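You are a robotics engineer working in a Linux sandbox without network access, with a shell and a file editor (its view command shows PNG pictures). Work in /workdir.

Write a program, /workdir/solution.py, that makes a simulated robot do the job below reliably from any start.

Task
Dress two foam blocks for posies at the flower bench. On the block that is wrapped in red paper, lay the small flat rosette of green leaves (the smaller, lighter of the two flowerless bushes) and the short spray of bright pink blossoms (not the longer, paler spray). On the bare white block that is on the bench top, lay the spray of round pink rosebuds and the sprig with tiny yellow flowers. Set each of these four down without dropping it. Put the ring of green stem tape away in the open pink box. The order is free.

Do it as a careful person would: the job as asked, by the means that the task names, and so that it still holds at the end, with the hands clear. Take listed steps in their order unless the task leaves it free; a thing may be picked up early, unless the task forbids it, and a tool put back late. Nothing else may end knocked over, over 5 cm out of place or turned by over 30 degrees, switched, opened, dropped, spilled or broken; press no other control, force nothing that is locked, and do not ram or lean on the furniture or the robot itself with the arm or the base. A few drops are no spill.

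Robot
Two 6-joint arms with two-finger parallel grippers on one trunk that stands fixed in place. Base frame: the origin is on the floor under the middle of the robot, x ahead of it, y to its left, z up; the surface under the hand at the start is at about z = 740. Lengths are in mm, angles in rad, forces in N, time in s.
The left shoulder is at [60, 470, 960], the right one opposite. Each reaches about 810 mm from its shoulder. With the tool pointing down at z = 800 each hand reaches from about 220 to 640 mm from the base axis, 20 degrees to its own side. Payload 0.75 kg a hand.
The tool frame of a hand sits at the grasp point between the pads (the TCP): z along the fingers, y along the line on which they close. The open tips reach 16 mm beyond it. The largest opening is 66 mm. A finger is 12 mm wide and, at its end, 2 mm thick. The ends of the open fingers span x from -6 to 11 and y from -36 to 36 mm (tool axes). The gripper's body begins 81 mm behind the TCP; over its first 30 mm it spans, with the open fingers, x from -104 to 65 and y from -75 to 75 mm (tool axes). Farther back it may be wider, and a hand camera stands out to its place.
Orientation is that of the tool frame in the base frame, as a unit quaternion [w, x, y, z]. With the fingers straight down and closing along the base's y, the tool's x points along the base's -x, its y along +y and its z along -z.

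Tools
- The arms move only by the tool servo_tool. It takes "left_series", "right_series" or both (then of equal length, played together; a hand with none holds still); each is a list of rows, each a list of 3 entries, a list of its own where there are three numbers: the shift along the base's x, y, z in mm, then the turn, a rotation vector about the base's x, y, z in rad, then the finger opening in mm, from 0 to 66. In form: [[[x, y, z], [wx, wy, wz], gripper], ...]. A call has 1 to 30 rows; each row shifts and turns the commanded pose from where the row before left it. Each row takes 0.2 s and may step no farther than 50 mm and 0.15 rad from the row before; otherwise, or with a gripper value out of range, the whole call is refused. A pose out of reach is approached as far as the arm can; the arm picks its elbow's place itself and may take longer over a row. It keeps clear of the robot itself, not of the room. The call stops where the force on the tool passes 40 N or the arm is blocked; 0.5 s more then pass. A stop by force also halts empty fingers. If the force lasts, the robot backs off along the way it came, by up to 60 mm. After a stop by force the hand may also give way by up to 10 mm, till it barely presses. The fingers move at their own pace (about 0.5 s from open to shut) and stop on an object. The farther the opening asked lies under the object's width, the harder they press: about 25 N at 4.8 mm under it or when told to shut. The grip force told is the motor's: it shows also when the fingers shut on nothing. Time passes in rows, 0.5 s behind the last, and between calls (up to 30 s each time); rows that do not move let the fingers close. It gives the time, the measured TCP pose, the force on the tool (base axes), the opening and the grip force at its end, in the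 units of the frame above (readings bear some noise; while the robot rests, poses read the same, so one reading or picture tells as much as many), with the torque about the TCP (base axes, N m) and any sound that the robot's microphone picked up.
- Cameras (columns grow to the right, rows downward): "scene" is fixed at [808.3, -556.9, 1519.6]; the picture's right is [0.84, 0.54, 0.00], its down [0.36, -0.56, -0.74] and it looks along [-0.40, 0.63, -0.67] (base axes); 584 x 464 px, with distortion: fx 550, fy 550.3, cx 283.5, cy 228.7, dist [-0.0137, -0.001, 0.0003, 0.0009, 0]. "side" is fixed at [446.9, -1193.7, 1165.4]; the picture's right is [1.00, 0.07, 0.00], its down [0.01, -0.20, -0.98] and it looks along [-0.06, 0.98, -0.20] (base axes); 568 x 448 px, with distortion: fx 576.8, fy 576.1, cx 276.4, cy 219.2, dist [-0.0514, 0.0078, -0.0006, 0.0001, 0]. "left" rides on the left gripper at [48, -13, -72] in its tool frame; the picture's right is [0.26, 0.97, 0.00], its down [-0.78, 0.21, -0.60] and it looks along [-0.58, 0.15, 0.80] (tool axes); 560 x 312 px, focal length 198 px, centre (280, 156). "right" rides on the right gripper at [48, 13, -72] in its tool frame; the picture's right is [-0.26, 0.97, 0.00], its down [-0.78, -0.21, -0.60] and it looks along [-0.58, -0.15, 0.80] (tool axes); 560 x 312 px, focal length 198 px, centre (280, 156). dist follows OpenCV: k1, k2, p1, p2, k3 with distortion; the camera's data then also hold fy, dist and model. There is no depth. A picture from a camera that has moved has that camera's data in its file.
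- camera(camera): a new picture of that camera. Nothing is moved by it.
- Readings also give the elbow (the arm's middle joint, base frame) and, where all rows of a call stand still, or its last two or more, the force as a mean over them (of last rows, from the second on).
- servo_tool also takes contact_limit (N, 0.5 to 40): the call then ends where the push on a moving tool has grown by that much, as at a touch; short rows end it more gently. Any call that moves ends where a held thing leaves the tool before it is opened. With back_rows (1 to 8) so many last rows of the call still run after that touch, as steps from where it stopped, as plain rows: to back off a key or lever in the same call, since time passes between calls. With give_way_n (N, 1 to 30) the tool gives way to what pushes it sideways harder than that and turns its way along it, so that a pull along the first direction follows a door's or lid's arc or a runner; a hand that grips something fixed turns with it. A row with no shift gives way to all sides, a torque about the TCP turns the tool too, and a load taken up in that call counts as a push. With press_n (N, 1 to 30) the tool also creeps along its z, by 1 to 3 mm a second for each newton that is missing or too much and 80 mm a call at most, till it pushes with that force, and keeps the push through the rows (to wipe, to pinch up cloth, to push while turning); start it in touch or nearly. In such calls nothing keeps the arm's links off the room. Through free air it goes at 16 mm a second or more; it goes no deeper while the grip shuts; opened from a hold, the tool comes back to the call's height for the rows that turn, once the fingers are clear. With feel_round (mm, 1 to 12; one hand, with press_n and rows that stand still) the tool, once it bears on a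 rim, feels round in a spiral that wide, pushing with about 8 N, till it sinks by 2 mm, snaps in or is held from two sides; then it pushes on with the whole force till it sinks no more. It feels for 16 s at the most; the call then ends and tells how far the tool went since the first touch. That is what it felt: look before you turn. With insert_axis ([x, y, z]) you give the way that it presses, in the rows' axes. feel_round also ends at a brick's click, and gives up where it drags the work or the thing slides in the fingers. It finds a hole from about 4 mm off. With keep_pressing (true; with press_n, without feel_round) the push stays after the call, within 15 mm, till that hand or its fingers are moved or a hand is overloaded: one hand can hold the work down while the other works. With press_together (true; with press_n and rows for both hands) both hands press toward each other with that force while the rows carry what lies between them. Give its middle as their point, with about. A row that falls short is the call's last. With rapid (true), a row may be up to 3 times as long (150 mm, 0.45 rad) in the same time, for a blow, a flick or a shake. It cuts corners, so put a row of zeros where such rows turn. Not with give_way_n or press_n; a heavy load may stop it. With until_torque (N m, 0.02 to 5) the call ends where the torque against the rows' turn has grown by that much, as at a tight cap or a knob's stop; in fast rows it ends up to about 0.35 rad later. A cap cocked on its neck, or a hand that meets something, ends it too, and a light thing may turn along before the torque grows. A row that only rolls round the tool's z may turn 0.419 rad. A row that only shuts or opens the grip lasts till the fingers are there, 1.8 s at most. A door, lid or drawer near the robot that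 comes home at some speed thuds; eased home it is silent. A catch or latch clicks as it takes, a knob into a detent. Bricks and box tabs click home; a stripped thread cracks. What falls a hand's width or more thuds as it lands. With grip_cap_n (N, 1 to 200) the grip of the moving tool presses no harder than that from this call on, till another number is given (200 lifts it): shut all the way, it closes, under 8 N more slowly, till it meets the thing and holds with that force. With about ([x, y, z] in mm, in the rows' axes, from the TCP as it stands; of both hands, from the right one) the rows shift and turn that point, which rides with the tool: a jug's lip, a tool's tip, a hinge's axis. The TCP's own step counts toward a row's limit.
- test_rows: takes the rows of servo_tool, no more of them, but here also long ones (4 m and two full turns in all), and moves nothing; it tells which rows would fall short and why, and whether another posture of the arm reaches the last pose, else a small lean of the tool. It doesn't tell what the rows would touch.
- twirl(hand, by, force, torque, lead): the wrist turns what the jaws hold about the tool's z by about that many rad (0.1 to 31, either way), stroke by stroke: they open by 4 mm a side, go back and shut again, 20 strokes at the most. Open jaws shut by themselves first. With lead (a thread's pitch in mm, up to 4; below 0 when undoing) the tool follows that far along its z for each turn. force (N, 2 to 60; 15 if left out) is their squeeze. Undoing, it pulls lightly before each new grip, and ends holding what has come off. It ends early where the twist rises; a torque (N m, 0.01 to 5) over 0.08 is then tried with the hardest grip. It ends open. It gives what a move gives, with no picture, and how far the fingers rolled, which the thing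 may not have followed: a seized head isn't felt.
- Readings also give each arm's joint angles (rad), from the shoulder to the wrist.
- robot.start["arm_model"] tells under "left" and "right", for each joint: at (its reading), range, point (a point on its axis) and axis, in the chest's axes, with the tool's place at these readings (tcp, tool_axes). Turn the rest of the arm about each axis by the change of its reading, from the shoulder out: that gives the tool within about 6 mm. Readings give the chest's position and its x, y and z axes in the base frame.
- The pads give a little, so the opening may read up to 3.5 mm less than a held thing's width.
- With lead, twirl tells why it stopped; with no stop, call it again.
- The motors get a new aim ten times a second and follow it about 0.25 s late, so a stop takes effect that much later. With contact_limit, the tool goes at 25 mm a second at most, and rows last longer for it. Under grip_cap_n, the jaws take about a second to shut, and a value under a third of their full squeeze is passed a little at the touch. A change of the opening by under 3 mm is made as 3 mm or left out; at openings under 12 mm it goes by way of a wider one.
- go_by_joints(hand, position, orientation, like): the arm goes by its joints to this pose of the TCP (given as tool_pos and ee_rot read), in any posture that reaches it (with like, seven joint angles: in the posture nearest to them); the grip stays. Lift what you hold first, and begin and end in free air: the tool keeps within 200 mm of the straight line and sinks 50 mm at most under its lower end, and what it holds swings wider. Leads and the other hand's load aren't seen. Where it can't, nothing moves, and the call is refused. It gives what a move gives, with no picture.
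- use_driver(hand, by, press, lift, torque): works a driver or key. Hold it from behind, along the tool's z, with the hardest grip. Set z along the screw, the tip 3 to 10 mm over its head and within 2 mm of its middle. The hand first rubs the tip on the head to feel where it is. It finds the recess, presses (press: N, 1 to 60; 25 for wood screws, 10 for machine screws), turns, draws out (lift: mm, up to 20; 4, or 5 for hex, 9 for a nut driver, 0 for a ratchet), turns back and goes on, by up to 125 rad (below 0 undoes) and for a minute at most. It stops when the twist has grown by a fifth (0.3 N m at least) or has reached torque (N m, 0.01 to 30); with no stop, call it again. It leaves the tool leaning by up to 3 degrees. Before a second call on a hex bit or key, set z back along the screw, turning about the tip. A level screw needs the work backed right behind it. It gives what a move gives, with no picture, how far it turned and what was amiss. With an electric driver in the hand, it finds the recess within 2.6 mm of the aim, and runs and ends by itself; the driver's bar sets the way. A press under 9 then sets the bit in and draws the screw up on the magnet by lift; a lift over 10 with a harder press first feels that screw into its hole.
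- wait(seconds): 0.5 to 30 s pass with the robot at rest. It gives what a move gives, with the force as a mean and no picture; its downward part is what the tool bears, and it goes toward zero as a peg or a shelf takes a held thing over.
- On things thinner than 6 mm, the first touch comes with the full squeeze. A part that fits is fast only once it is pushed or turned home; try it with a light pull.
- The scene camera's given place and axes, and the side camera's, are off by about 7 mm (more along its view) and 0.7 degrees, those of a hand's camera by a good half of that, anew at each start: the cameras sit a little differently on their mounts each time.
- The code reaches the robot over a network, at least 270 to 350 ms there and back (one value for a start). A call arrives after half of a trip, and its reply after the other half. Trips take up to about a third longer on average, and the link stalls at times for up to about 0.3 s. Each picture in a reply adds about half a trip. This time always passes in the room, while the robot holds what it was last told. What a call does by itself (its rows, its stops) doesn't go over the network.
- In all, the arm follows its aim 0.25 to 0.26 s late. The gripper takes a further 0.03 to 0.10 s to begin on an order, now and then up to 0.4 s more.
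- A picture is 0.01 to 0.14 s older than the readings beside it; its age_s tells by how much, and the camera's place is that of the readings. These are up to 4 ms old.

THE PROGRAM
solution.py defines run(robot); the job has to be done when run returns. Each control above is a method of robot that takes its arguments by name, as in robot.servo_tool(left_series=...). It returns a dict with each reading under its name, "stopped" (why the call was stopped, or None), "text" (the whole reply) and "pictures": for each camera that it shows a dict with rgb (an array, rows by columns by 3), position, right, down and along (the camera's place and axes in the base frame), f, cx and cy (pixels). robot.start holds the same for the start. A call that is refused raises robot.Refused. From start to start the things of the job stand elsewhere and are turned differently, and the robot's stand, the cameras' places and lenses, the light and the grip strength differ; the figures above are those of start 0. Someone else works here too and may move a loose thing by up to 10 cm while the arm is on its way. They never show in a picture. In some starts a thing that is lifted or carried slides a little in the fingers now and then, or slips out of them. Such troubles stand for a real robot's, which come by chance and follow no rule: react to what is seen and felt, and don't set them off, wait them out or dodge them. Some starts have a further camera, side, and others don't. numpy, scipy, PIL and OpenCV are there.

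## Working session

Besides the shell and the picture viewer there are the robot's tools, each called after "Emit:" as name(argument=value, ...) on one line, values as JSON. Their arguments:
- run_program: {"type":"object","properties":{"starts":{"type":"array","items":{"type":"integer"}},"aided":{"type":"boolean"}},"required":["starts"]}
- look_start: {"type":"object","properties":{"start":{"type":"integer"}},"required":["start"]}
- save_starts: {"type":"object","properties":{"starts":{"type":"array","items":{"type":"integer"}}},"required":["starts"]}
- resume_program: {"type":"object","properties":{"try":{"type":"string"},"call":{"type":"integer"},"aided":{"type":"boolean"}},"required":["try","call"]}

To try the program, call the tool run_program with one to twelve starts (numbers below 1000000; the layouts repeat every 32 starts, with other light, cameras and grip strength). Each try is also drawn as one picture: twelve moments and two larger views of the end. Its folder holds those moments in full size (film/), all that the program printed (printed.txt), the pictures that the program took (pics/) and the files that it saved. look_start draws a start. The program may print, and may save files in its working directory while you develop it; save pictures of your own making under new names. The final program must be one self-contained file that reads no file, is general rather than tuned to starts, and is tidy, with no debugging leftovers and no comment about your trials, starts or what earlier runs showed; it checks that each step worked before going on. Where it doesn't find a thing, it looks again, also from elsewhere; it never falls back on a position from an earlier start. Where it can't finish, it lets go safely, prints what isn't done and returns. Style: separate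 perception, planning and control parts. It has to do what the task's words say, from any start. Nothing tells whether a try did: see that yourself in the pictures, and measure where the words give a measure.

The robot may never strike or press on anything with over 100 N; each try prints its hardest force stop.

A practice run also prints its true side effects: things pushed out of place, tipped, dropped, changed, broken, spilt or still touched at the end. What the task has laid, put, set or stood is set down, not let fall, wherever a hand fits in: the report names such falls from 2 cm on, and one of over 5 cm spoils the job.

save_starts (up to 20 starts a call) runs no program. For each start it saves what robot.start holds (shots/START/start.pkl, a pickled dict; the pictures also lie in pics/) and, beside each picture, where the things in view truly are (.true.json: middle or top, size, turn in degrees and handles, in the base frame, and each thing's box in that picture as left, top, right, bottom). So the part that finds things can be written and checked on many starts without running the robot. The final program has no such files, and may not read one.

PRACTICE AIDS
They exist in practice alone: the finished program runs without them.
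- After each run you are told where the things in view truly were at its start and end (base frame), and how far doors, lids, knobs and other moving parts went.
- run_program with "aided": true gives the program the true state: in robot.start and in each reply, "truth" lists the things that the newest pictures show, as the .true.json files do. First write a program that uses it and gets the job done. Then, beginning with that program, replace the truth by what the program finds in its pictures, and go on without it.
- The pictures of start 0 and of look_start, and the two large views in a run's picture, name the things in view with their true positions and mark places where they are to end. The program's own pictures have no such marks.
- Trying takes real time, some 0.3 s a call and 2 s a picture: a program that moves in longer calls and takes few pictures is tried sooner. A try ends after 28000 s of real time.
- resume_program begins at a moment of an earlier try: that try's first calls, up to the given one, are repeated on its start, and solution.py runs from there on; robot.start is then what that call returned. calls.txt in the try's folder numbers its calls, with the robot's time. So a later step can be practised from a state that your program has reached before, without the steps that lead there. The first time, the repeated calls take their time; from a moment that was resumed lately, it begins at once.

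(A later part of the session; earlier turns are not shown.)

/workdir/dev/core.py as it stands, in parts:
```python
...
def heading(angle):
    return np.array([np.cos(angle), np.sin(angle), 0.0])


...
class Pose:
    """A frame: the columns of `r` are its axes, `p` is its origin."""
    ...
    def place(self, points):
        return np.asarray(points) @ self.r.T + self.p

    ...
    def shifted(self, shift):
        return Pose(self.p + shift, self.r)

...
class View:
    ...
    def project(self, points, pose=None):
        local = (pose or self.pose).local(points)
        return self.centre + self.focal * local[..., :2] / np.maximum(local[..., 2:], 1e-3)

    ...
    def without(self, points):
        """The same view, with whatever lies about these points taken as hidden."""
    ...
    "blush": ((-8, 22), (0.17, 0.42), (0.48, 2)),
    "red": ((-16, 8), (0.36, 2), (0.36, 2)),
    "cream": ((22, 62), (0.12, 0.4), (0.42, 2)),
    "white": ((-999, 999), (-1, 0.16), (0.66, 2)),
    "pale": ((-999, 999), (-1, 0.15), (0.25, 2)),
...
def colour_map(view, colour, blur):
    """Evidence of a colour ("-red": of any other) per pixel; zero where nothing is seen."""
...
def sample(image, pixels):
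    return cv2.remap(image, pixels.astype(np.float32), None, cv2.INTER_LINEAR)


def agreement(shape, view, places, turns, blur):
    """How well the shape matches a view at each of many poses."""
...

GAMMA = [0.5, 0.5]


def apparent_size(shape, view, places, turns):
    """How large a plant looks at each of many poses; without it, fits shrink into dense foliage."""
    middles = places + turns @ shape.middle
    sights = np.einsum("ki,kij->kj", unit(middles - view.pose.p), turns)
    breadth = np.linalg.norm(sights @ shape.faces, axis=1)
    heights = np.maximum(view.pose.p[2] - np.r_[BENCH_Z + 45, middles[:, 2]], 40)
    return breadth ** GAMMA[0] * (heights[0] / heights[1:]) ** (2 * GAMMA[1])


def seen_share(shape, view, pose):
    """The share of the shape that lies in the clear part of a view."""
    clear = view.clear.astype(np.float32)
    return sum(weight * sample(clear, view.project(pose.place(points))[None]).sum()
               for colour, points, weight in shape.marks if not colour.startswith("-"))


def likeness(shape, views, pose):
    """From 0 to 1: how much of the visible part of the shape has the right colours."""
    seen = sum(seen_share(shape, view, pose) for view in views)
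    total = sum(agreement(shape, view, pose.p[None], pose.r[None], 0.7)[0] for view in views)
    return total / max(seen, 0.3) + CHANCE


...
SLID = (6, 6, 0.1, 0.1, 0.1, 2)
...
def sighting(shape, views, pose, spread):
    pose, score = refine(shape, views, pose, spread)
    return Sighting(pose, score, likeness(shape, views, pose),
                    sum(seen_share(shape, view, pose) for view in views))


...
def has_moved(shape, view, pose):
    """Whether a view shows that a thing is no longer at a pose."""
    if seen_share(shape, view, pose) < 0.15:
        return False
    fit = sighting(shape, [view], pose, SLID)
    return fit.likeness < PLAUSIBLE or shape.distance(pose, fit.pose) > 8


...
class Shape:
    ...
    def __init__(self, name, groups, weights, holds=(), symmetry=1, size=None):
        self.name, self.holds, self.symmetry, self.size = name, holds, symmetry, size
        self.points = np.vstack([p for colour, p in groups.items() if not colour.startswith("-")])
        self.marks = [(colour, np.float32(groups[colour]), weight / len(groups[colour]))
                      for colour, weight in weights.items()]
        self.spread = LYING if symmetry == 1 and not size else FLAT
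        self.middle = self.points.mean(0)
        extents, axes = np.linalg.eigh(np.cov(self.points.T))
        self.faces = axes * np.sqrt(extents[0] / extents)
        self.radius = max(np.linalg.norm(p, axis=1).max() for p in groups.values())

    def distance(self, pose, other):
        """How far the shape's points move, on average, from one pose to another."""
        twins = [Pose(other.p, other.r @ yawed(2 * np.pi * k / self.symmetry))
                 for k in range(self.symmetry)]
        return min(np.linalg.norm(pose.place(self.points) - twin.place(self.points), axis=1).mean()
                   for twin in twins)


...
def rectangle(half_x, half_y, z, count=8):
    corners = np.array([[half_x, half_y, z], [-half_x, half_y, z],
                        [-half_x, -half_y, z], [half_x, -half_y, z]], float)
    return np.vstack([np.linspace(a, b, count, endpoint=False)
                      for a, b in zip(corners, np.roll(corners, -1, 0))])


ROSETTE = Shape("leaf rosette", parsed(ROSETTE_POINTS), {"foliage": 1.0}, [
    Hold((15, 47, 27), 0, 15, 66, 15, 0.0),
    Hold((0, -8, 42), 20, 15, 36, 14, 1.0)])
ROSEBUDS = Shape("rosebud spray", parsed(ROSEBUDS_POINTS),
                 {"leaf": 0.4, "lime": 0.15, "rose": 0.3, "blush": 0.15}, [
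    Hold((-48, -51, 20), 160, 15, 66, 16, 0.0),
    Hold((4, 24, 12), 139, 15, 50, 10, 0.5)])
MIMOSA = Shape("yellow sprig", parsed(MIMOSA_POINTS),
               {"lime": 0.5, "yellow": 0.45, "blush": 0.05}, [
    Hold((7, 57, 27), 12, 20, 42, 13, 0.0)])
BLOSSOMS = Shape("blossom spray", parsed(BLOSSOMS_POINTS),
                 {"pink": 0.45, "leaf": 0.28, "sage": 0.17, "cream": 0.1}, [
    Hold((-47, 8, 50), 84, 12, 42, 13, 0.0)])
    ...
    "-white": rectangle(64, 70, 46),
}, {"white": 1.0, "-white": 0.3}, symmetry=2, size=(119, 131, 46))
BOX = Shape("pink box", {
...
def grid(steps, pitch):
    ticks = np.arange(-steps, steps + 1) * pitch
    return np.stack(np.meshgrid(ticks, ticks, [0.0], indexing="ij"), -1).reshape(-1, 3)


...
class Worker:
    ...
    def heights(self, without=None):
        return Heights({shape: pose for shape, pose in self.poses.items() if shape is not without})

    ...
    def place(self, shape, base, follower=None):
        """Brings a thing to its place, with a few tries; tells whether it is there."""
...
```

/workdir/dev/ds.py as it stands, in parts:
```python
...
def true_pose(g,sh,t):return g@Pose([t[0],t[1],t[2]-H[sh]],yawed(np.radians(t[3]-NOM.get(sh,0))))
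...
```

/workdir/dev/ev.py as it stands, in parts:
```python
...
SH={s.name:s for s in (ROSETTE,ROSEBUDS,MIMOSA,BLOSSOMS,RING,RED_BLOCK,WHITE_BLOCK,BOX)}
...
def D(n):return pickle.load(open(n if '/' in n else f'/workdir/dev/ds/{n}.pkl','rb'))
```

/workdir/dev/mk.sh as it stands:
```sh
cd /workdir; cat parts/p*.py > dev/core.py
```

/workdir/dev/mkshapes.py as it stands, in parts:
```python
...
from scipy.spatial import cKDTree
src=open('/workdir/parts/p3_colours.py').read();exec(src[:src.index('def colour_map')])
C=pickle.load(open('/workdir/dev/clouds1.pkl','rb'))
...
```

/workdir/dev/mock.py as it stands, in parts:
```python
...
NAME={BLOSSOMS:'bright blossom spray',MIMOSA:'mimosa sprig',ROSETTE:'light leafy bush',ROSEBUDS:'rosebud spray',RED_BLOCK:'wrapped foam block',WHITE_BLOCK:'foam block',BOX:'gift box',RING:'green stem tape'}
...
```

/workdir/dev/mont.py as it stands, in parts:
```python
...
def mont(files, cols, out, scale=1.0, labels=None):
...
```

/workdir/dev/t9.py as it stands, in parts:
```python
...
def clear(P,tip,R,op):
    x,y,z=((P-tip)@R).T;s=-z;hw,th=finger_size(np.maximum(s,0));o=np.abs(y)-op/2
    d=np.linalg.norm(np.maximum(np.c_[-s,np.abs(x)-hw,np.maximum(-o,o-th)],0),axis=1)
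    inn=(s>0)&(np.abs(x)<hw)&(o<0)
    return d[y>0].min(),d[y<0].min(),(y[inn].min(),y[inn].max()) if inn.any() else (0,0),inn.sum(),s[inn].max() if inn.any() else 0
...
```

```bash
cd /workdir; cat parts/p7_job.py; cat dev/spy.py dev/ev.py dev/ds.py dev/e1.py dev/mock.py
```

```text
# ======================================================================================
# The job
# ======================================================================================

# Poses from which each hand looks over its side of the bench: place, yaw, lean and its direction.
SURVEYS = {
    "left": [((400, 260, 980), -150, 20, -30), ((380, 150, 960), -60, 0, 0),
             ((330, 290, 1000), 0, 0, 0), ((380, 380, 960), 70, 20, -100),
             ((420, 330, 950), 110, 25, 30), ((560, 230, 960), -20, 10, -20)],
    "right": [((330, -130, 970), 50, 0, 0), ((300, -200, 950), 0, 0, 0),
              ((370, -130, 960), -70, 25, 60), ((330, -270, 980), 90, 15, -90),
              ((430, -190, 950), 170, 25, 20)],
}
AREAS = {"left": ((180, -130), (790, 730)), "right": ((180, -480), (560, 200))}
PARKING = {"left": (330, 430, 1020), "right": (330, -430, 1020)}
PLANT_GRIP, RING_GRIP = 9, 20

# A thing in the hand: its pose in the tool's frame, the hold, and the tool's pose when taken.
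Load = namedtuple("Load", "shape in_hand hold taken_at")


class Trouble(Exception):
    """A step that did not work out."""


class NotFound(Trouble):
    """A thing that a search did not turn up."""


class Worker:
    """One arm with its camera; `poses` holds where the things were last seen."""

    def __init__(self, robot, hand, poses):
        self.arm, self.poses = Arm(robot, hand), poses
        self.load = None

    def heights(self, without=None):
        return Heights({shape: pose for shape, pose in self.poses.items() if shape is not without})

    def travel(self, target):
        if self.load is None:
            arrived = self.arm.swing(target, self.heights(), np.zeros((0, 3)))
        else:
            shape, in_hand = self.load[:2]
            arrived = self.arm.swing(target, self.heights(shape), in_hand.place(shape.points))
            self.check_hold()
        if not arrived:
            raise Trouble(f"the {self.arm.hand} arm can't get through")

    def check_hold(self):
        shape, in_hand = self.load[:2]
        self.poses[shape] = self.arm.tool @ in_hand
        if not self.arm.holding:
            self.load = None
            self.arm.grip(WIDE_OPEN)
            raise Trouble(f"the {shape.name} slipped from the fingers")

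    def park(self):
        self.travel(Pose(PARKING[self.arm.hand], tool_axes(0.0)))

    # Looking

    def survey(self, turn=0.0):
        views = []
        for place, yaw, lean, toward in SURVEYS[self.arm.hand]:
            target = Pose(place, tool_axes(*np.radians([yaw + turn, lean, toward])))
            if self.arm.slack(target) > 0:
                self.travel(target)
                views.append(self.arm.look())
        return views

    def get_bearings(self, shapes):
        """Calibrates the arm and notes where the things are."""
        views = self.survey()
        for turn in (25, -25):
            if self.arm.calibration.start_from(views):
                break
            views += self.survey(turn)
        for shape in shapes:
            fit = find(shape, views, AREAS[self.arm.hand])
            if fit.likeness > PLAUSIBLE:
                self.poses[shape] = fit.pose

    def look_round(self, point, distance, turn=0.0):
        views = []
        for side in (-55, 55):
            yaw = self.arm.kinematics.bearing(point) + np.radians(side + turn)
            target = viewpoint(self.arm, point, yaw, distance)
            if target is not None:
                self.travel(target)
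                views.append(self.arm.look())
        return views

    def uncovered(self, shape, views):
        """Views for finding a block: the plants that lie about don't count against it."""
        covers = [pose.place(other.points) for other, pose in self.poses.items() if other.holds]
        if shape.holds or not covers:
            return views
        return [view.without(np.vstack(covers)) for view in views]

    def identify(self, shape, views, area):
        if not views:
            return None
        views = self.uncovered(shape, views)
        fit = find(shape, views, area, self.poses.get(shape))
        if shape.holds and fit.likeness < CERTAIN:
            tumbled = find_tumbled(shape, views, area)
            if tumbled.score > fit.score + 0.08 * len(views):
                fit = tumbled
        return fit if fit.likeness > PLAUSIBLE and fit.seen > 0.5 else None

    def examine(self, shape):
        """Finds a thing afresh, by a search if need be; returns close views of it."""
        for turn in (0, 30, -30, 60):
            if shape in self.poses:
                middle = self.poses[shape].place(shape.middle)
                views = self.look_round(middle, 270 if shape.size else 235, turn)
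                fit = self.identify(shape, views, around(middle, 140))
                if fit:
                    self.poses[shape] = fit.pose
                    if np.linalg.norm(fit.pose.place(shape.middle) - middle) < 45:
                        return views
                    continue
                del self.poses[shape]
            fit = self.identify(shape, self.survey(turn), AREAS[self.arm.hand])
            if fit:
                self.poses[shape] = fit.pose
        raise NotFound(f"the {shape.name} can't be found")

    # Handling

    def layout(self, shape, attitude, base, follower):
        if base is BOX:
            return BoxLayout(self.poses[base], self.heights(shape))
        return BlockLayout(shape, attitude, base, self.poses[base], self.heights(shape), follower)

    def take(self, shape, base, follower):
        """Picks a thing up in a way that suits its place; returns its attitude there."""
        arm = self.arm
        views = self.examine(shape)
        pose = self.poses[shape]
        attitude = resting_attitude(pose)
        grasps = plan_grasps(arm, shape, pose, self.heights(shape), shape.holds)
        grasp = choose_grasp(arm, grasps, pose, self.layout(shape, attitude, base, follower))
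        if grasp is None:
            raise Trouble(f"the {shape.name} is out of reach")
        on_thing = pose.inverse() @ grasp.tool
        self.travel(backed(grasp.tool, HOVER))
        for distance in (42, 36):
            views.append(arm.look())
            if has_moved(shape, views[-1], pose):
                self.withdraw()
                raise Trouble(f"the {shape.name} has moved")
            pose = self.poses[shape] = refine(shape, views, pose, shape.spread)[0]
            if distance < 40:
                arm.opening = grasp.hold.opening
            arm.toward(backed(pose @ on_thing, distance), step=15)
        if arm.approach([backed(pose @ on_thing, distance) for distance in (21, 9, 0)]) > 8:
            self.withdraw()
            raise Trouble(f"the fingers can't get round the {shape.name}")
        arm.squeeze(RING_GRIP if shape is RING else PLANT_GRIP)
        if not arm.holding:
            self.let_go(grasp.hold.opening)
            raise Trouble(f"the fingers missed the {shape.name}")
        self.load = Load(shape, arm.tool.inverse() @ pose, grasp.hold, arm.tool)
        arm.shift(UP * 40, step=10)
        self.check_hold()
        return attitude

    def is_there(self, base):
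        return not has_moved(base, self.uncovered(base, [self.arm.look()])[0], self.poses[base])

    def lay(self, base, follower, attitude):
        """Sets the held thing down on a block, or in the box, and lets go."""
        arm, (shape, in_hand, hold, _) = self.arm, self.load
        opening = 18 if base is BOX else hold.opening
        for _ in range(5):
            layout = self.layout(shape, attitude, base, follower)
            tool = layout.best(arm, in_hand, opening).tool
            if tool is None:
                raise Trouble(f"the {base.name} is out of reach")
            above = tool.shifted(UP * layout.HOVER)
            self.travel(above)
            if self.is_there(base):
                break
            self.examine(base)
        else:
            raise Trouble(f"the {base.name} can't be made out")
        arm.toward(above.shifted(-UP * 15), step=15)
        self.lower(tool, opening)

    def lower(self, tool, opening):
        for heights, within in (((30,), 6), ((12, 0), 3)):
            self.check_hold()
            missing = self.arm.approach([tool.shifted(UP * height) for height in heights], within)
        self.check_hold()
        if missing > 15:
            self.arm.shift(UP * 50)
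            raise Trouble(f"something is in the way of the {self.load.shape.name}")
        self.let_go(opening)

    def put_back(self):
        """Returns what the hand still holds to where it was taken."""
        self.travel(self.load.taken_at.shifted(UP * 70))
        self.lower(self.load.taken_at, self.load.hold.opening)

    def let_go(self, opening):
        self.load = None
        self.arm.grip(opening)
        self.withdraw()

    def withdraw(self):
        arm = self.arm
        arm.shift(-45 * arm.tool.r[:, 2], step=10, rest=0)
        arm.shift(UP * 50)
        arm.opening = WIDE_OPEN

    def is_placed(self, shape, base):
        views = self.examine(shape)
        covered = self.uncovered(base, views)
        if any(has_moved(base, view, self.poses[base]) for view in covered):
            self.examine(base)
        return lies_on(shape, self.poses[shape], base, self.poses[base])

    def place(self, shape, base, follower=None):
        """Brings a thing to its place, with a few tries; tells whether it is there."""
        for _ in range(6):
            try:
                if self.load:
                    self.put_back()
                if base not in self.poses:
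                    self.examine(base)
                self.lay(base, follower, self.take(shape, base, follower))
                if self.is_placed(shape, base):
                    return True
            except Trouble as trouble:
                print(f"Setback: {trouble}.")
                if isinstance(trouble, NotFound):
                    break
        if self.load:
            self.put_back()
        return False


def run(robot):
    poses = {}
    right, left = Worker(robot, "right", poses), Worker(robot, "left", poses)
    right.get_bearings([BOX, RING, RED_BLOCK])
    done = {RING: right.place(RING, BOX)}
    right.park()
    left.get_bearings([RED_BLOCK, WHITE_BLOCK, BLOSSOMS, ROSETTE, MIMOSA, ROSEBUDS])
    for first, second, block in ((BLOSSOMS, ROSETTE, RED_BLOCK), (MIMOSA, ROSEBUDS, WHITE_BLOCK)):
        done[first] = left.place(first, block, second)
        done[second] = left.place(second, block)
    left.park()
    for shape in done:
        if not done[shape]:
            print(f"Not done: the {shape.name} is not in its place.")
"""Practice wrapper: logs steps, truth and views while core.run works."""
import sys,os,pickle,time,functools; sys.path.insert(0,'/workdir/dev')
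import core
from core import *
NAME={BLOSSOMS:'bright blossom spray',MIMOSA:'mimosa sprig',ROSETTE:'light leafy bush',ROSEBUDS:'rosebud spray',RED_BLOCK:'wrapped foam block',WHITE_BLOCK:'foam block',BOX:'gift box',RING:'green stem tape'}
SHORT={v:k.name.split()[0] for k,v in NAME.items()}
class TimeUp(BaseException):pass
LIMIT=560;CALLS=[];LOG=[];T={};N=[0,0.0];EV=[]
def log(*a):LOG.append(f'{N[0]:3d} t{N[1]:.0f} '+' '.join(str(x) for x in a))
def f0(v):return ','.join(f'{x:.0f}' for x in v)
def tv(t):return np.array([*t['centre'],t['yaw'],t['tilt']],float)
class Spy:
    def __init__(s,r):s.r=r;s.start=r.start;s.Refused=r.Refused;s.held=None;s.note(r.start)
    def note(s,r):
        N[1]=r.get('t',N[1])
        for t in r.get('truth',[]):
            n=t['name']
            if n in SHORT:
                v=tv(t);o=T.get(n)
                if o is not None and n!=s.held and (np.abs(v-o)[:3].max()>2.5 or abs((v[3]-o[3]+180)%360-180)>3 and n!='green stem tape'):log('  ~',SHORT[n],f0(o),'->',f0(v))
                T[n]=v
    def servo_tool(s,**k):
        r=s.r.servo_tool(**k);N[0]+=1;s.note(r)
        if r['stopped']:log('  STOP',r['stopped'][:90])
        if 'thud' in r['text']:log('  THUD')
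        for l in r['text'].split('\n'):
            if 'reach' in l or 'short' in l:log('  SHORT',l[:170])
        CALLS.append((N[0],k,{a:b for a,b in r.items() if a not in('pictures','truth')},dict(T)))
        if N[1]>LIMIT:raise TimeUp()
        return r
    def camera(s,**k):
        r=s.r.camera(**k);N[0]+=1;s.note(r);return r
def wrap(cls,name,after=None,before=None):
    f=getattr(cls,name)
    @functools.wraps(f)
    def g(*a,**k):
        if before:before(*a,**k)
        try:r=f(*a,**k)
        except Trouble as e:log('!',name,e);raise
        if after:after(r,*a,**k)
        return r
    setattr(cls,name,g)
def run(robot,job=None):
    spy=Spy(robot)
    def ident(r,w,sh,views,area):
        EV.append(('identify',N[0],sh.name,[strip(v) for v in views],r,dict(T)))
        log('identify',sh.name,len(views),None if r is None else f'L{r.likeness:.2f} seen{r.seen:.1f} at {f0(r.pose.p)} y{np.degrees(r.pose.yaw):.0f} t{np.degrees(np.arccos(r.pose.r[2,2])):.0f}','true',f0(T.get(NAME[sh],[])))
    def strip(v):
        v=copy(v);v.maps={};return v
    wrap(Worker,'identify',ident)
    def mv(r,sh,v,p):
        EV.append(('moved',N[0],sh.name,[strip(v)],p,dict(T)));f=sighting(sh,[v],p,SLID)
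        log(' moved?',sh.name,r,f'L{f.likeness:.2f} seen{f.seen:.2f} d{sh.distance(p,f.pose):.0f}')
    wrap(core,'has_moved',mv)
    wrap(Calibration,'start_from',lambda r,c,v:log('calibrated',r,f'{c.doubt:.2f}',c.errors[6:9].round(1),c.errors[12].round(1)))
    wrap(core,'choose_grasp',lambda g,arm,G,pose,lay:log('grasp',None if g is None else f'hold{f0(g.hold.spot)} c{g.cost:.1f} lean{np.degrees(np.arccos(-g.tool.r[2,2])):.0f} slack{arm.slack(g.tool):.2f} side{g.tool.local(pose.p)[0]:.0f}'))
    wrap(Arm,'approach',lambda r,a,t,*_:(r>3.1 or a.pressing) and log(' approach',f0(a.tool.p-t[-1].p),'z',f'{a.tool.p[2]:.0f}','F',f0(a.reading('wrist_force'))))
    wrap(Arm,'follow',lambda r,a,*_,**k:r or log(' RESYNC'))
    wrap(Arm,'swing',lambda r,a,t,*_:(not a.tool.is_near(t,28,0.12)) and log(' swing off',f0(a.tool.p-t.p)))
    wrap(Arm,'squeeze',lambda r,a,f:log(' squeeze',f'gap{a.gap:.1f}'))
    ref={}
    def hold(w):
        sh,ih=w.load[:2];n=NAME[sh];spy.held=n
        if n in T:
            t=w.arm.tool;log(' held',f0(t.local(T[n][:3])),f'y{T[n][3]-np.degrees((t@ih).yaw):.0f} t{T[n][4]:.0f} z{T[n][2]:.0f} gap{w.arm.gap:.1f}')
        if not w.arm.holding:spy.held=None;log('LOST',n)
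    wrap(Worker,'check_hold',None,hold)
    def letgo(w,o):log('let go',f'gap{w.arm.gap:.1f}',f0(T.get(spy.held,[])));spy.held=None;ref.clear()
    wrap(Worker,'let_go',None,letgo)
    def placed(r,w,sh,base):
        s=''
        if NAME[sh] in T and NAME[base] in T:
            a,b=T[NAME[sh]],T[NAME[base]];s='true '+f0(yawed(-np.radians(b[3]))@(a[:3]-b[:3]))+f' t{a[4]:.0f}'
        log('PLACED',sh.name,r,'est',f0(w.poses[base].local(w.poses[sh].p)),s)
    wrap(Worker,'is_placed',placed)
    for n in('take','lay','examine'):wrap(Worker,n)
    try:(job or core.run)(spy)
    except TimeUp:log('TIME UP');print('time up')
    finally:
        pickle.dump(CALLS,open('calls.pkl','wb'))
        open('log.txt','w').write('\n'.join(LOG)+'\n');pickle.dump(EV,open('ev.pkl','wb'))
import sys,pickle; sys.path.insert(0,'/workdir/dev')
from show import *
def load(run): return pickle.load(open(f'/workdir/runs/{run}/ev.pkl','rb'))
SH={s.name:s for s in (ROSETTE,ROSEBUDS,MIMOSA,BLOSSOMS,RING,RED_BLOCK,WHITE_BLOCK,BOX)}
def draw(v,sh=None,pose=None,col=(0,255,255)):
    im=bgr(v)
    if pose is not None:
        for p in v.project(pose.place(sh.points)):
            if np.abs(p).max()<2000:cv2.circle(im,(int(round(p[0])),int(round(p[1]))),0,col,-1)
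    return im
def crop(v,im,p,r=105,out=280):
    c=v.project(np.array(p));d=v.pose.local(np.array(p))[2];R=r*v.focal/d
    M=np.array([[out/2/R,0,out/2-c[0]*out/2/R],[0,out/2/R,out/2-c[1]*out/2/R]])
    return cv2.warpAffine(im,M,(out,out),flags=cv2.INTER_CUBIC),M
def over(v,p,items=(),r=105,out=280,im=None):
    im,M=crop(v,bgr(v) if im is None else im,p,r,out)
    for sh,pose,col in items:
        for q in v.project(pose.place(sh.points))@M[:,:2].T+M[:,2]:
            if np.abs(q).max()<2000:cv2.circle(im,(int(round(q[0])),int(round(q[1]))),1,col,-1)
    return im
def D(n):return pickle.load(open(n if '/' in n else f'/workdir/dev/ds/{n}.pkl','rb'))
"""Collects identify events of runs into one small-per-item data set, with the gauge of each run."""
import sys,glob,os; sys.path.insert(0,'/workdir/dev')
from ev import *
from mock import NAME,NOM
H={BLOSSOMS:26,ROSETTE:26,MIMOSA:19.5,ROSEBUDS:16,RED_BLOCK:21,WHITE_BLOCK:23,RING:6,BOX:48}
def gauge(E):
    A=[];B=[]
    for e in E:
        if e[0]=='identify' and e[4] is not None and e[2] not in('tape ring','pink box'):
            sh=SH[e[2]];t=e[5][NAME[sh]];c=e[4].pose.place([0,0,H[sh]])
            if t[2]<768 and e[4].likeness>0.75 and e[4].pose.r[2,2]>0.98 and np.linalg.norm(c[:2]-t[:2])<30:A.append(t[:2]);B.append(c[:2])
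    A=np.array(A);B=np.array(B)
    f=lambda x:((A-[60,470])@yawed(x[0])[:2,:2].T+[60,470]+x[1:]-B).ravel()
    x=least_squares(lambda x:np.r_[f(x),x[1:]*.3],[0,0,0],loss='soft_l1').x
    return Pose([60+x[1],470+x[2],0],yawed(x[0]))@Pose([-60,-470,0])
def true_pose(g,sh,t):return g@Pose([t[0],t[1],t[2]-H[sh]],yawed(np.radians(t[3]-NOM.get(sh,0))))
if __name__=='__main__':
    os.makedirs('/workdir/dev/ds',exist_ok=True)
    for pat in sys.argv[1:]:
      for d in sorted(glob.glob(f'/workdir/runs/{pat}*/ev.pkl')):
        run=d.split('/')[-2];E=load(run);g=gauge(E);seen=set();n=0
        for e in E:
            sh=SH[e[2]]
            if sh in(RING,BOX) or len(e[3])>2:continue
            t=e[5][NAME[sh]];held=e[3][0].gap<60 and not sh.holds
            if e[0]=='moved' and not held:continue
            key=(e[0],e[2],tuple((t[:3]/4).round()),tuple(round(e[5][NAME[s]][2]/20) for s in H if NAME[s] in e[5]))
            if key in seen:continue
            seen.add(key);n+=1
            for v in e[3]:v.maps={}
            pickle.dump(dict(kind=e[0],name=e[2],views=e[3],old=e[4],truth=e[5],gauge=g,held=held),open(f'/workdir/dev/ds/{run}_{e[1]:03d}_{e[0][0]}_{e[2].split()[0]}.pkl','wb'))
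        print(run,n,g.place([400,200,0]).round()[:2]-[400,200],round(np.degrees(g.yaw),1))
import sys,glob; sys.path.insert(0,'/workdir/dev')
from ds import *
import core
TILT={ROSETTE:2,BLOSSOMS:9,MIMOSA:23,ROSEBUDS:26}
OTHER={ROSETTE:BLOSSOMS,ROSEBUDS:MIMOSA}
name=sys.argv[1]
DS=[D(f) for f in sorted(glob.glob(f'/workdir/dev/ds/*_i_{name}.pkl'))]
for gam in eval(sys.argv[2]):
    core.GAMMA[:]=gam;R=[]
    for d in DS:
        sh=SH[d['name']];t=d['truth'][NAME[sh]]
        if abs(t[4]-TILT[sh])>(11 if sh is MIMOSA else 4):continue
        tp=true_pose(d['gauge'],sh,t);V=d['views']
        if t[2]>790 and sh in OTHER:
            o=OTHER[sh];V=[v.without(true_pose(d['gauge'],o,d['truth'][NAME[o]]).place(o.points)) for v in V]
        f=sighting(sh,V,sighting(sh,V,tp,TUMBLED).pose,TUMBLED)
        e=f.pose.place([0,0,H[sh]])-tp.place([0,0,H[sh]])
        R.append([t[2]>790,np.hypot(*e[:2]),e[2],np.degrees(np.arccos(f.pose.r[2,2])),abs(np.degrees(wrapped(f.pose.yaw-tp.yaw))),f.likeness])
        for v in d['views']:v.maps={}
    R=np.array(R)
    for b in(0,1):
        r=R[R[:,0]==b]
        print(name,gam,'block' if b else 'bench',len(r),'xy %.1f/%.0f z %.1f±%.1f tilt %.0f/%.0f yaw %.0f/%.0f L %.2f/%.2f'%(np.median(r[:,1]),r[:,1].max(),r[:,2].mean(),r[:,2].std(),np.median(r[:,3]),r[:,3].max(),np.median(r[:,4]),r[:,4].max(),np.median(r[:,5]),r[:,5].min()))
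"""Kinematic stand-in for the robot, with perception replaced by the truth."""
import sys,pickle,json,glob,time; sys.path.insert(0,'/workdir/dev')
import core
from core import *
NAME={BLOSSOMS:'bright blossom spray',MIMOSA:'mimosa sprig',ROSETTE:'light leafy bush',ROSEBUDS:'rosebud spray',RED_BLOCK:'wrapped foam block',WHITE_BLOCK:'foam block',BOX:'gift box',RING:'green stem tape'}
NOM={ROSEBUDS:11,ROSETTE:-178,MIMOSA:-91,BLOSSOMS:-90}
def world(s):
    T={}
    for f in glob.glob(f'/workdir/shots/{s}/**/*.true.json',recursive=True):
        for t in json.load(open(f))['things']:T[t['name']]=t
    return {sh:Pose([*T[n]['centre'][:2],740],yawed(np.radians(T[n]['yaw']-NOM.get(sh,0)))) for sh,n in NAME.items() if n in T}
class Mock:
    class Refused(Exception):pass
    def __init__(s,n):
        s.start=pickle.load(open(f'/workdir/shots/{n}/start.pkl','rb'));s.W=world(n)
        s.K={h:Kinematics(s.start,h) for h in('left','right')};s.cmd={h:k.home for h,k in s.K.items()}
        s.r=dict(s.start);s.t=0;s.calls=0;s.held=None;s.notes=[];s.open={'left':66,'right':66}
    def servo_tool(s,left_series=None,right_series=None,**k):
        h='left' if left_series else 'right';rows=left_series or right_series;K=s.K[h];text='';s.calls+=1;s.t+=.85+.2*len(rows)
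        assert len(rows)<=30
        H=Heights({a:b for a,b in s.W.items() if not(s.held and a is s.held[0])})
        for sh,tu,op in rows:
            assert np.linalg.norm(sh)<=50 and np.linalg.norm(tu)<=.15 and 0<=op<=66
            c=Pose(s.cmd[h].p+sh,rotation(tu)@s.cmd[h].r);q=K.inverse(c)
            if q is None or (q<K.limits[:,0]).any() or (q>K.limits[:,1]).any():text='out of reach';s.notes.append(f'short@{s.calls}');break
            if np.abs(q-np.array(s.r[f'{h}_joint angles'])[K.JOINTS]).max()>.5:s.notes.append(f'jump@{s.calls}')
            s.cmd[h]=c;j=np.zeros(7);j[K.JOINTS]=q;s.r[f'{h}_joint angles']=j
            if op==0 and s.open[h]>0:
                th=min((a for a in s.W if a.holds),key=lambda a:np.linalg.norm(s.W[a].place(a.points)-c.p,axis=1).min());s.held=th,c.inverse()@s.W[th]
            if op>0 and s.held and s.open[h]==0:
                th=s.held[0];p=s.W[th];s.W[th]=Pose(p.p,yawed(p.yaw)) if th is not RING else Pose([*p.p[:2],744]);s.held=None
            s.open[h]=op
            if s.held:s.W[s.held[0]]=c@s.held[1]
            if np.linalg.norm(sh[:2])>17:
                pts=np.vstack([c.place(np.vstack([BODY_POINTS,finger_points(op)]))]+([s.W[s.held[0]].place(s.held[0].points)] if s.held else []))
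                if H.clearance(pts)<15:s.notes.append(f'low{H.clearance(pts):.0f}@{s.calls}')
        s.r.update({f'{h}_finger_gap':s.open[h] or 10,f'{h}_wrist_force':[0,0,0],'stopped':None,'text':text,'t':s.t})
        return dict(s.r)
    def camera(s,camera):s.calls+=1;s.t+=.4;return dict(s.r,pictures=s.start['pictures'])
def patch(m):
    Calibration.start_from=lambda *a:True
    core.find=lambda sh,*a,**k:Sighting(m.W[sh],1,1,2) if sh in m.W else Sighting(None,0,0,0)
    core.has_moved=lambda sh,v,p:sh.distance(p,m.W[sh])>8
    core.refine=lambda sh,*a,**k:(m.W[sh],1)
if __name__=='__main__':
    for n in map(int,sys.argv[1:]):
        m=Mock(n);patch(m);t=time.time();core.run(m)
        o=' '.join(','.join(f'{x:.0f}' for x in m.W[b].local(m.W[a].p)) for a,b in((BLOSSOMS,RED_BLOCK),(ROSETTE,RED_BLOCK),(MIMOSA,WHITE_BLOCK),(ROSEBUDS,WHITE_BLOCK)))
        print(n,m.calls,f't{m.t:.0f} cpu{time.time()-t:.0f}',o,m.notes[:8],flush=True)
```

```bash
cd /workdir; sh dev/mk.sh; ls dev/ds | sed 's/.*_\([im]_[a-z]*\).pkl/\1/' | sort | uniq -c; cat dev/show.py dev/mont.py; ls runs; ls dev/ds | grep -E 'white|red' | tr '\n' ' ' | sed 's/.pkl//g' | cut -c1-3000
```

```text
     34 i_blossom
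     36 i_leaf
     16 i_red
     28 i_rosebud
      5 i_white
     31 i_yellow
     38 m_red
     29 m_white
import sys,pickle; sys.path.insert(0,'/workdir/dev')
from core import *
from mont import mont
def L(s): return pickle.load(open(f'/workdir/runs/008_start{s}/prep.pkl','rb'))
def bgr(v): return v.rgb[...,::-1].copy()
PL=['bright blossom spray','mimosa sprig','light leafy bush','rosebud spray']
import sys, cv2, numpy as np
def mont(files, cols, out, scale=1.0, labels=None):
    ims=[]
    for i,f in enumerate(files):
        im=cv2.imread(f) if isinstance(f,str) else f
        if im is None: im=np.zeros((100,100,3),np.uint8)
        if scale!=1: im=cv2.resize(im,None,fx=scale,fy=scale,interpolation=cv2.INTER_CUBIC if scale>1 else cv2.INTER_AREA)
        im=im.copy()
        if labels: cv2.putText(im,str(labels[i]),(4,16),0,0.5,(0,255,255),1)
        ims.append(im)
    H=max(i.shape[0] for i in ims);W=max(i.shape[1] for i in ims)
    rows=(len(ims)+cols-1)//cols
    M=np.zeros((rows*H,cols*W,3),np.uint8)
    for k,im in enumerate(ims):
        r,c=divmod(k,cols);M[r*H:r*H+im.shape[0],c*W:c*W+im.shape[1]]=im
    cv2.imwrite(out,M)
003_start1
004_start1
004_start5
005_start1
006_start1
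007_start1
008_start0
008_start1
008_start2
008_start3
008_start4
008_start6
008_start7
008_start9
009_start1
009_start3
010_start4
011_start1
012_start1
013_start0
013_start2
013_start3
013_start4
013_start5
013_start6
014_start2
015_start10
015_start11
015_start12
015_start13
015_start14
015_start15
015_start2
015_start3
015_start4
015_start7
015_start8
015_start9
013_start0_068_m_red 013_start0_072_i_red 013_start0_074_m_red 013_start0_102_m_red 013_start0_130_m_white 013_start0_159_m_white 013_start2_068_m_red 013_start2_111_m_red 013_start2_128_i_red 013_start2_147_m_red 013_start2_293_m_white 013_start2_311_i_white 013_start3_069_m_red 013_start3_098_m_red 013_start3_115_i_red 013_start3_134_m_white 013_start3_171_m_white 013_start3_175_i_white 013_start3_177_m_white 013_start3_205_i_white 013_start4_069_m_red 013_start4_098_m_red 013_start4_117_i_red 013_start4_153_i_red 013_start5_066_m_red 013_start5_096_m_red 013_start5_110_i_red 013_start5_126_m_white 013_start5_155_m_white 013_start6_068_m_red 013_start6_098_m_red 013_start6_124_m_white 013_start6_153_m_white 015_start10_072_m_red 015_start10_101_m_red 015_start10_129_m_white 015_start10_160_m_white 015_start12_070_m_red 015_start12_087_i_red 015_start12_104_m_red 015_start12_132_m_white 015_start12_160_m_white 015_start13_069_m_red 015_start13_099_m_red 015_start13_114_i_red 015_start13_133_m_red 015_start13_137_i_red 015_start13_140_m_red 015_start13_184_m_white 015_start13_212_m_white 015_start13_228_i_white 015_start14_070_m_red 015_start14_100_m_red 015_start14_115_i_red 015_start14_140_m_red 015_start14_193_m_white 015_start14_224_m_white 015_start15_069_m_red 015_start15_100_m_red 015_start15_115_i_red 015_start15_132_m_white 015_start15_161_m_white 015_start15_176_i_white 015_start3_071_m_red 015_start3_101_m_red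 015_start3_130_m_white 015_start3_158_m_white 015_start4_070_m_red 015_start4_101_m_red 015_start4_116_i_red 015_start4_134_m_white 015_start4_165_m_white 015_start7_070_m_red 015_start7_101_m_red 015_start7_129_m_white 015_start7_157_m_white 015_start8_070_m_red 015_start8_074_i_red 015_start8_076_m_red 015_start8_139_i_red 015_start8_158_m_red 015_start8_173_i_red 015_start8_190_m_white 015_start9_071_m_red 015_start9_100_m_red 015_start9_104_i_red 015_start9_134_m_white 015_start9_162_m_white 
```

```bash
cd /workdir; cat > dev/e2.py <<'E'
import sys,glob; sys.path.insert(0,'/workdir/dev')
from ds import *
import core
ims=[];lab=[]
fs=sorted(glob.glob('/workdir/dev/ds/*_white.pkl'))
seen={}
for f in fs:
    k=f.split('/')[-1].rsplit('_',3)[0];seen[k]=f
for k,f in seen.items():
    d=D(f);sh=SH[d['name']];tp=true_pose(d['gauge'],sh,d['truth'][NAME[sh]])
    v=d['views'][0]
    ims.append(cv2.resize(bgr(v),None,fx=.7,fy=.7,interpolation=cv2.INTER_AREA));lab.append(f.split('/')[-1][:-10])
mont(ims,4,'/workdir/view/m0.png',labels=lab)
E
OMP_NUM_THREADS=1 python3 dev/e2.py
```

```text
/workdir/dev/core.py:678: RuntimeWarning: invalid value encountered in divide
  self.faces = axes * np.sqrt(extents[0] / extents)
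```

View /workdir/view/m0.png

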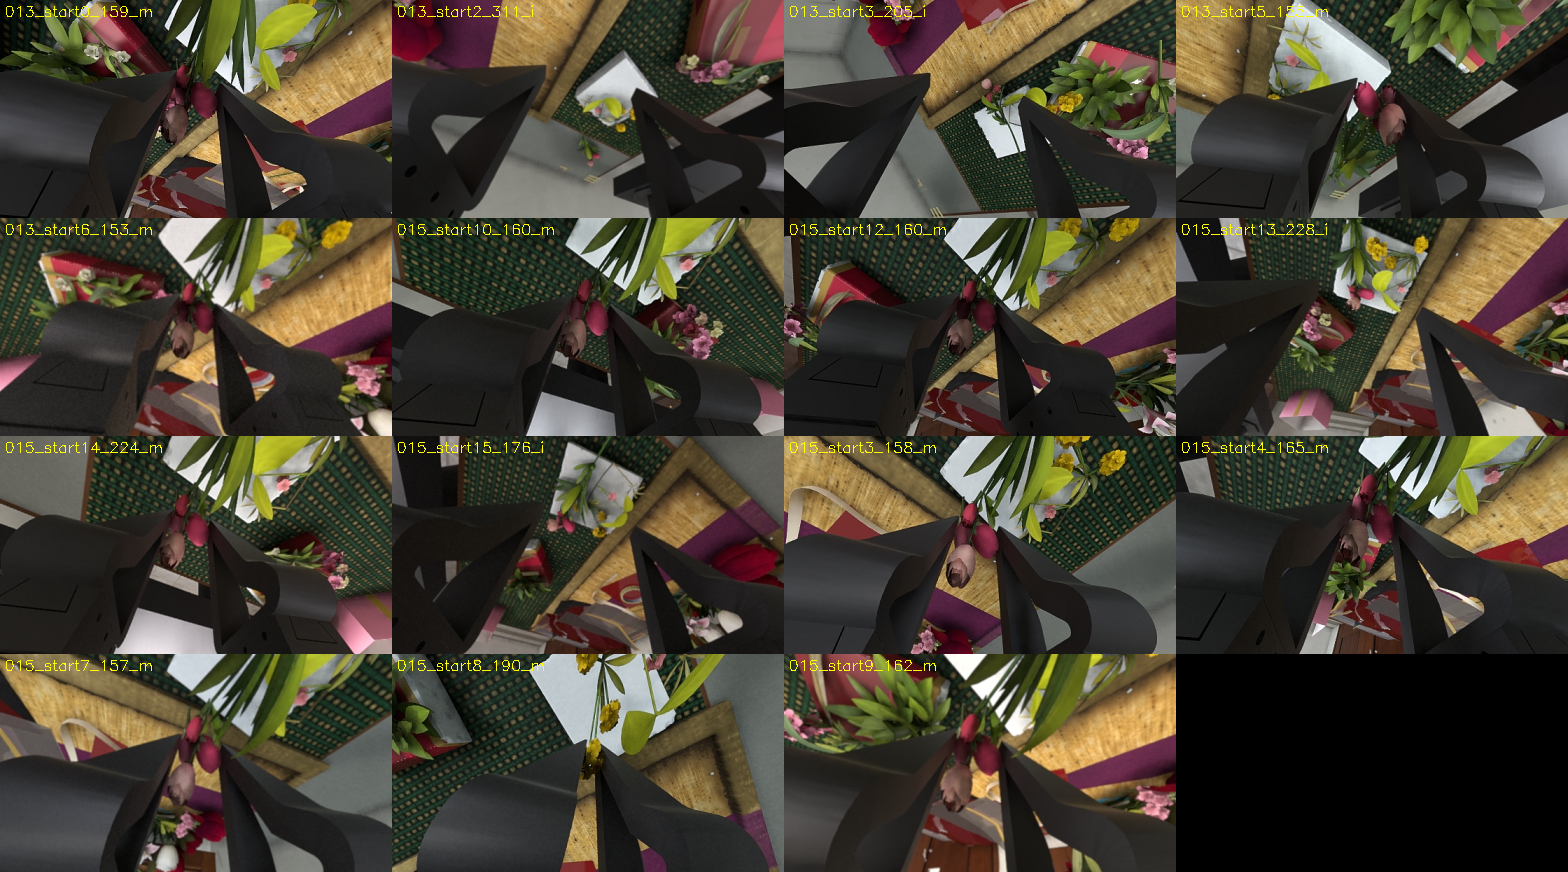

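```bash
cd /workdir; cat > dev/e3.py <<'E'
import sys,glob; sys.path.insert(0,'/workdir/dev')
from ds import *
import core
PLS=(ROSETTE,BLOSSOMS,MIMOSA,ROSEBUDS)
def hist(a,b,ra,rb):
    h=np.histogram2d(a,b,60,[ra,rb])[0];return (255*(h/h.max())**.35).astype(np.uint8)
ims=[];lab=[]
for name in('red','white'):
    IN=[];OUT=[]
    for f in sorted(glob.glob(f'/workdir/dev/ds/*_{name}.pkl')):
        d=D(f);sh=SH[d['name']];tp=true_pose(d['gauge'],sh,d['truth'][NAME[sh]])
        cov=np.vstack([true_pose(d['gauge'],o,d['truth'][NAME[o]]).place(o.points) for o in PLS if NAME[o] in d['truth']])
        for v in d['views']:
            colour_map(v,'red',.7);hsv=v.maps['hsv'];w=v.without(cov)
            cl=cv2.erode(w.clear.astype(np.uint8),np.ones((9,9))).astype(np.float32)
            for pts,L in((grid(10,5.)+[0,4 if name=='red' else 0,sh.size[2]],IN),(np.vstack([rectangle(r,r+6,0,20) for r in(95,105,115)]),OUT)):
                px=v.project(tp.place(pts))[None];ok=sample(cl,px)[0]>.99
                L.append(cv2.remap(hsv,px.astype(np.float32),None,cv2.INTER_NEAREST)[0][ok])
    for X,l in((IN,'in'),(OUT,'out')):
        X=np.vstack(X);print(name,l,len(X),[np.percentile(X[:,k],[2,10,25,50,75,90,98]).round(2).tolist() for k in range(3)])
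        for a,b,ra,rb,t in((X[:,1],X[:,0],(0,1),(-90,270),'S|H'),(X[:,1],X[:,2],(0,1),(0,1),'S|V')):
            ims.append(cv2.applyColorMap(cv2.resize(hist(a,b,ra,rb),(300,300),interpolation=0),cv2.COLORMAP_TURBO));lab.append(f'{name} {l} {t}')
mont(ims,4,'/workdir/view/m0.png',labels=lab)
E
OMP_NUM_THREADS=1 python3 -W ignore dev/e3.py
```

```text
red in 2913 [[-11.3, -9.91, -7.97, -5.12, -0.9, 36.9, 81.85], [0.29, 0.38, 0.45, 0.54, 0.64, 0.73, 0.79], [0.21, 0.3, 0.41, 0.5, 0.63, 0.78, 0.88]]
red out 4151 [[38.48, 56.66, 79.81, 113.08, 136.35, 142.76, 162.89], [0.07, 0.24, 0.28, 0.32, 0.38, 0.43, 0.51], [0.08, 0.12, 0.15, 0.2, 0.25, 0.34, 0.65]]
white in 4953 [[-14.43, 22.86, 181.08, 198.04, 202.85, 207.65, 217.45], [0.0, 0.01, 0.03, 0.05, 0.06, 0.09, 0.1], [0.68, 0.83, 0.88, 0.92, 0.96, 0.99, 1.0]]
white out 2717 [[29.81, 36.84, 40.66, 79.16, 131.93, 144.37, 202.87], [0.03, 0.16, 0.29, 0.38, 0.47, 0.51, 0.55], [0.09, 0.12, 0.16, 0.23, 0.43, 0.59, 0.97]]
```

View /workdir/view/m0.png

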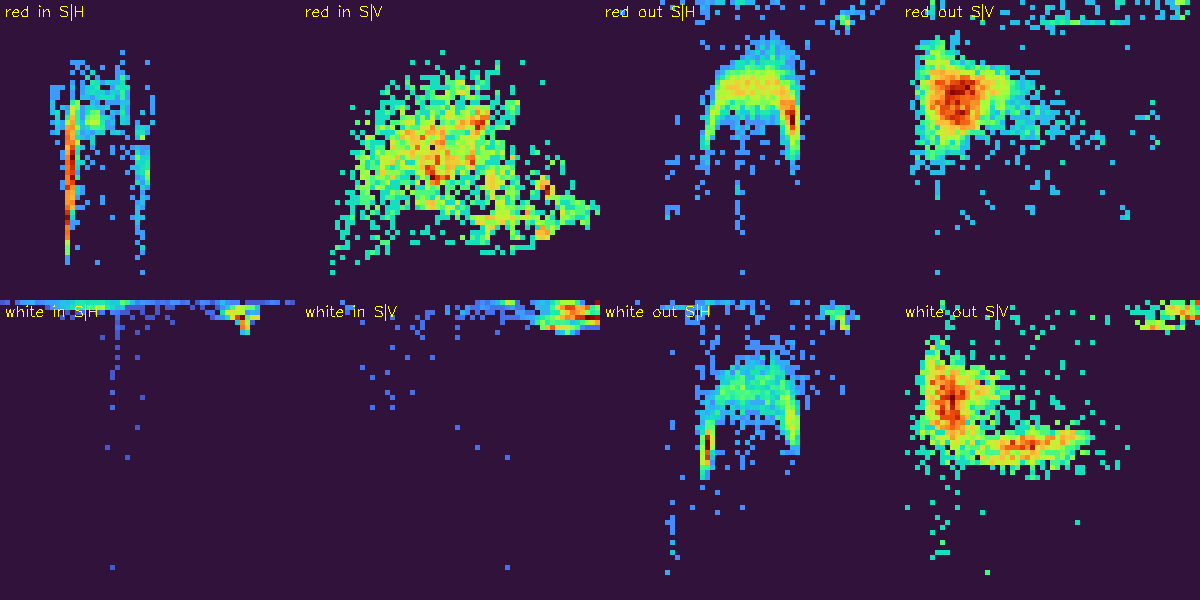

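```bash
cd /workdir; python3 - <<'E'
import re
p='parts/p3_colours.py';s=open(p).read()
s=s.replace('''    "red": ((-16, 8), (0.36, 2), (0.36, 2)),''','''    "red": ((-17, 16), (0.24, 2), (0.16, 2)),''')
s=s.replace('''    "white": ((-999, 999), (-1, 0.16), (0.66, 2)),''','''    "white": ((-999, 999), (-1, 0.16), (0.46, 2)),''')
s=s.replace('''GAMMA = [0.5, 0.5]


''','')
s=s.replace('''    return breadth ** GAMMA[0] * (heights[0] / heights[1:]) ** (2 * GAMMA[1])''','''    return np.sqrt(breadth) * heights[0] / heights[1:]''')
open(p,'w').write(s)
p='parts/p4b_shapes.py';s=open(p).read()
s=s.replace('''        extents, axes = np.linalg.eigh(np.cov(self.points.T))''','''        extents, axes = np.linalg.eigh(np.cov(self.points.T) + 1e-6 * np.eye(3))''')
s=s.replace('''{"white": 1.0, "-white": 0.3}''','''{"white": 1.0, "-white": 0.5}''')
open(p,'w').write(s)
E
sh dev/mk.sh
cat > dev/e4.py <<'E'
import sys,glob; sys.path.insert(0,'/workdir/dev')
from ds import *
import core
PLS=(ROSETTE,BLOSSOMS,MIMOSA,ROSEBUDS)
rng=np.random.default_rng(0)
for name in sys.argv[1].split(','):
    R=[]
    for f in sorted(glob.glob(f'/workdir/dev/ds/*_{name}.pkl')):
        d=D(f);sh=SH[d['name']];tp=true_pose(d['gauge'],sh,d['truth'][NAME[sh]]);tp.p[2]=740
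        V=d['views']
        tp=Pose(tp.p,tp.r)
        if d['kind']=='moved':tp=d['old']
        for v in V:
            row=[]
            for dist in(0,20,40,80):
                p=tp.shifted(heading(rng.uniform(0,7))*dist)
                fit=sighting(sh,[v],p,SLID);s0=agreement(sh,v,p.p[None],p.r[None],.7)[0]
                row.append([seen_share(sh,v,p),likeness(sh,[v],p),fit.likeness,sh.distance(p,fit.pose),fit.score-s0,has_moved(sh,v,p)])
            R.append(row)
            if row[0][-1]:print(f.split('/')[-1],np.round(row[0],2))
    R=np.array(R,float)
    for k,dist in enumerate((0,20,40,80)):
        r=R[:,k];ok=r[:,0]>.15
        print(name,dist,len(r),'seen',ok.sum(),'alarm',r[:,-1].sum(),'L0',np.percentile(r[ok,1],[0,10,50,90]).round(2),'L',np.percentile(r[ok,2],[0,10,50,90]).round(2),'gain',np.percentile(r[ok,4],[10,50,90,100]).round(3))
E
OMP_NUM_THREADS=1 python3 dev/e4.py m_red,i_red,m_white,i_white
```

```text
015_start8_076_m_red.pkl [ 0.24  0.76  0.93 12.35  0.04  1.  ]
m_red 0 38 seen 21 alarm 1.0 L0 [0.45 0.5  0.76 0.95] L [0.56 0.61 0.85 0.95] gain [0.008 0.024 0.045 0.058]
m_red 20 38 seen 21 alarm 17.0 L0 [-0.03  0.03  0.32  0.57] L [0.34 0.47 0.73 0.94] gain [0.032 0.091 0.236 0.29 ]
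m_red 40 38 seen 16 alarm 13.0 L0 [0.05 0.13 0.34 0.52] L [0.21 0.28 0.52 0.64] gain [0.021 0.037 0.078 0.087]
m_red 80 38 seen 16 alarm 16.0 L0 [0.02 0.05 0.11 0.23] L [0.11 0.12 0.19 0.36] gain [0.009 0.023 0.048 0.115]
013_start3_115_i_red.pkl [0.5  0.36 0.38 4.08 0.01 1.  ]
013_start3_115_i_red.pkl [0.96 0.34 0.38 2.7  0.04 1.  ]
013_start4_117_i_red.pkl [0.53 0.3  0.36 2.47 0.03 1.  ]
013_start4_117_i_red.pkl [0.7  0.31 0.34 3.63 0.02 1.  ]
013_start4_153_i_red.pkl [0.62 0.43 0.44 8.51 0.01 1.  ]
013_start4_153_i_red.pkl [0.23 0.3  0.39 1.63 0.02 1.  ]
013_start5_110_i_red.pkl [1.   0.32 0.38 3.12 0.06 1.  ]
013_start5_110_i_red.pkl [0.96 0.3  0.43 4.75 0.12 1.  ]
015_start13_114_i_red.pkl [0.99 0.35 0.38 2.4  0.03 1.  ]
015_start13_114_i_red.pkl [1.   0.34 0.43 6.67 0.08 1.  ]
015_start13_137_i_red.pkl [ 0.96  0.2   0.27 10.73  0.05  1.  ]
015_start14_115_i_red.pkl [0.96 0.42 0.49 4.51 0.06 1.  ]
015_start14_115_i_red.pkl [0.96 0.35 0.42 2.41 0.06 1.  ]
015_start15_115_i_red.pkl [1.   0.24 0.32 4.15 0.08 1.  ]
015_start15_115_i_red.pkl [0.99 0.27 0.38 4.42 0.1  1.  ]
015_start4_116_i_red.pkl [0.96 0.33 0.4  3.17 0.06 1.  ]
015_start4_116_i_red.pkl [1.   0.34 0.37 3.24 0.03 1.  ]
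015_start8_173_i_red.pkl [1.   0.34 0.35 1.61 0.   1.  ]
015_start8_173_i_red.pkl [0.99 0.33 0.39 4.15 0.05 1.  ]
i_red 0 32 seen 32 alarm 19.0 L0 [0.2  0.3  0.36 0.71] L [0.27 0.35 0.43 0.78] gain [0.015 0.043 0.082 0.119]
i_red 20 32 seen 32 alarm 31.0 L0 [-0.11  0.1   0.2   0.43] L [0.04 0.26 0.42 0.71] gain [0.054 0.191 0.326 0.372]
i_red 40 32 seen 32 alarm 32.0 L0 [-0.05  0.05  0.12  0.27] L [0.08 0.16 0.29 0.68] gain [0.038 0.07  0.308 0.466]
i_red 80 32 seen 32 alarm 31.0 L0 [-0.01  0.03  0.1   0.25] L [0.01 0.09 0.19 0.4 ] gain [0.012 0.038 0.108 0.192]
013_start3_134_m_white.pkl [ 0.57  0.7   0.87 13.46  0.09  1.  ]
m_white 0 29 seen 17 alarm 1.0 L0 [0.64 0.68 0.97 0.99] L [0.87 0.92 0.98 0.99] gain [0.003 0.033 0.128 0.189]
m_white 20 29 seen 19 alarm 17.0 L0 [0.12 0.27 0.51 0.62] L [0.32 0.58 0.89 0.99] gain [0.058 0.158 0.255 0.279]
m_white 40 29 seen 17 alarm 14.0 L0 [0.   0.22 0.39 0.51] L [0.33 0.5  0.83 0.99] gain [0.067 0.141 0.21  0.295]
m_white 80 29 seen 21 alarm 21.0 L0 [-0.    0.01  0.21  0.27] L [-0.    0.05  0.3   0.52] gain [0.01  0.035 0.067 0.146]
i_white 0 10 seen 10 alarm 0.0 L0 [0.39 0.41 0.61 0.89] L [0.58 0.59 0.78 0.91] gain [0.004 0.104 0.211 0.233]
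i_white 20 10 seen 10 alarm 10.0 L0 [0.1  0.15 0.29 0.47] L [0.46 0.57 0.78 0.91] gain [0.147 0.325 0.422 0.427]
i_white 40 10 seen 10 alarm 10.0 L0 [0.03 0.03 0.2  0.33] L [0.2  0.28 0.43 0.79] gain [0.066 0.161 0.227 0.313]
i_white 80 10 seen 10 alarm 10.0 L0 [-0.04  0.02  0.08  0.12] L [0.1  0.11 0.23 0.35] gain [0.024 0.066 0.098 0.121]
```

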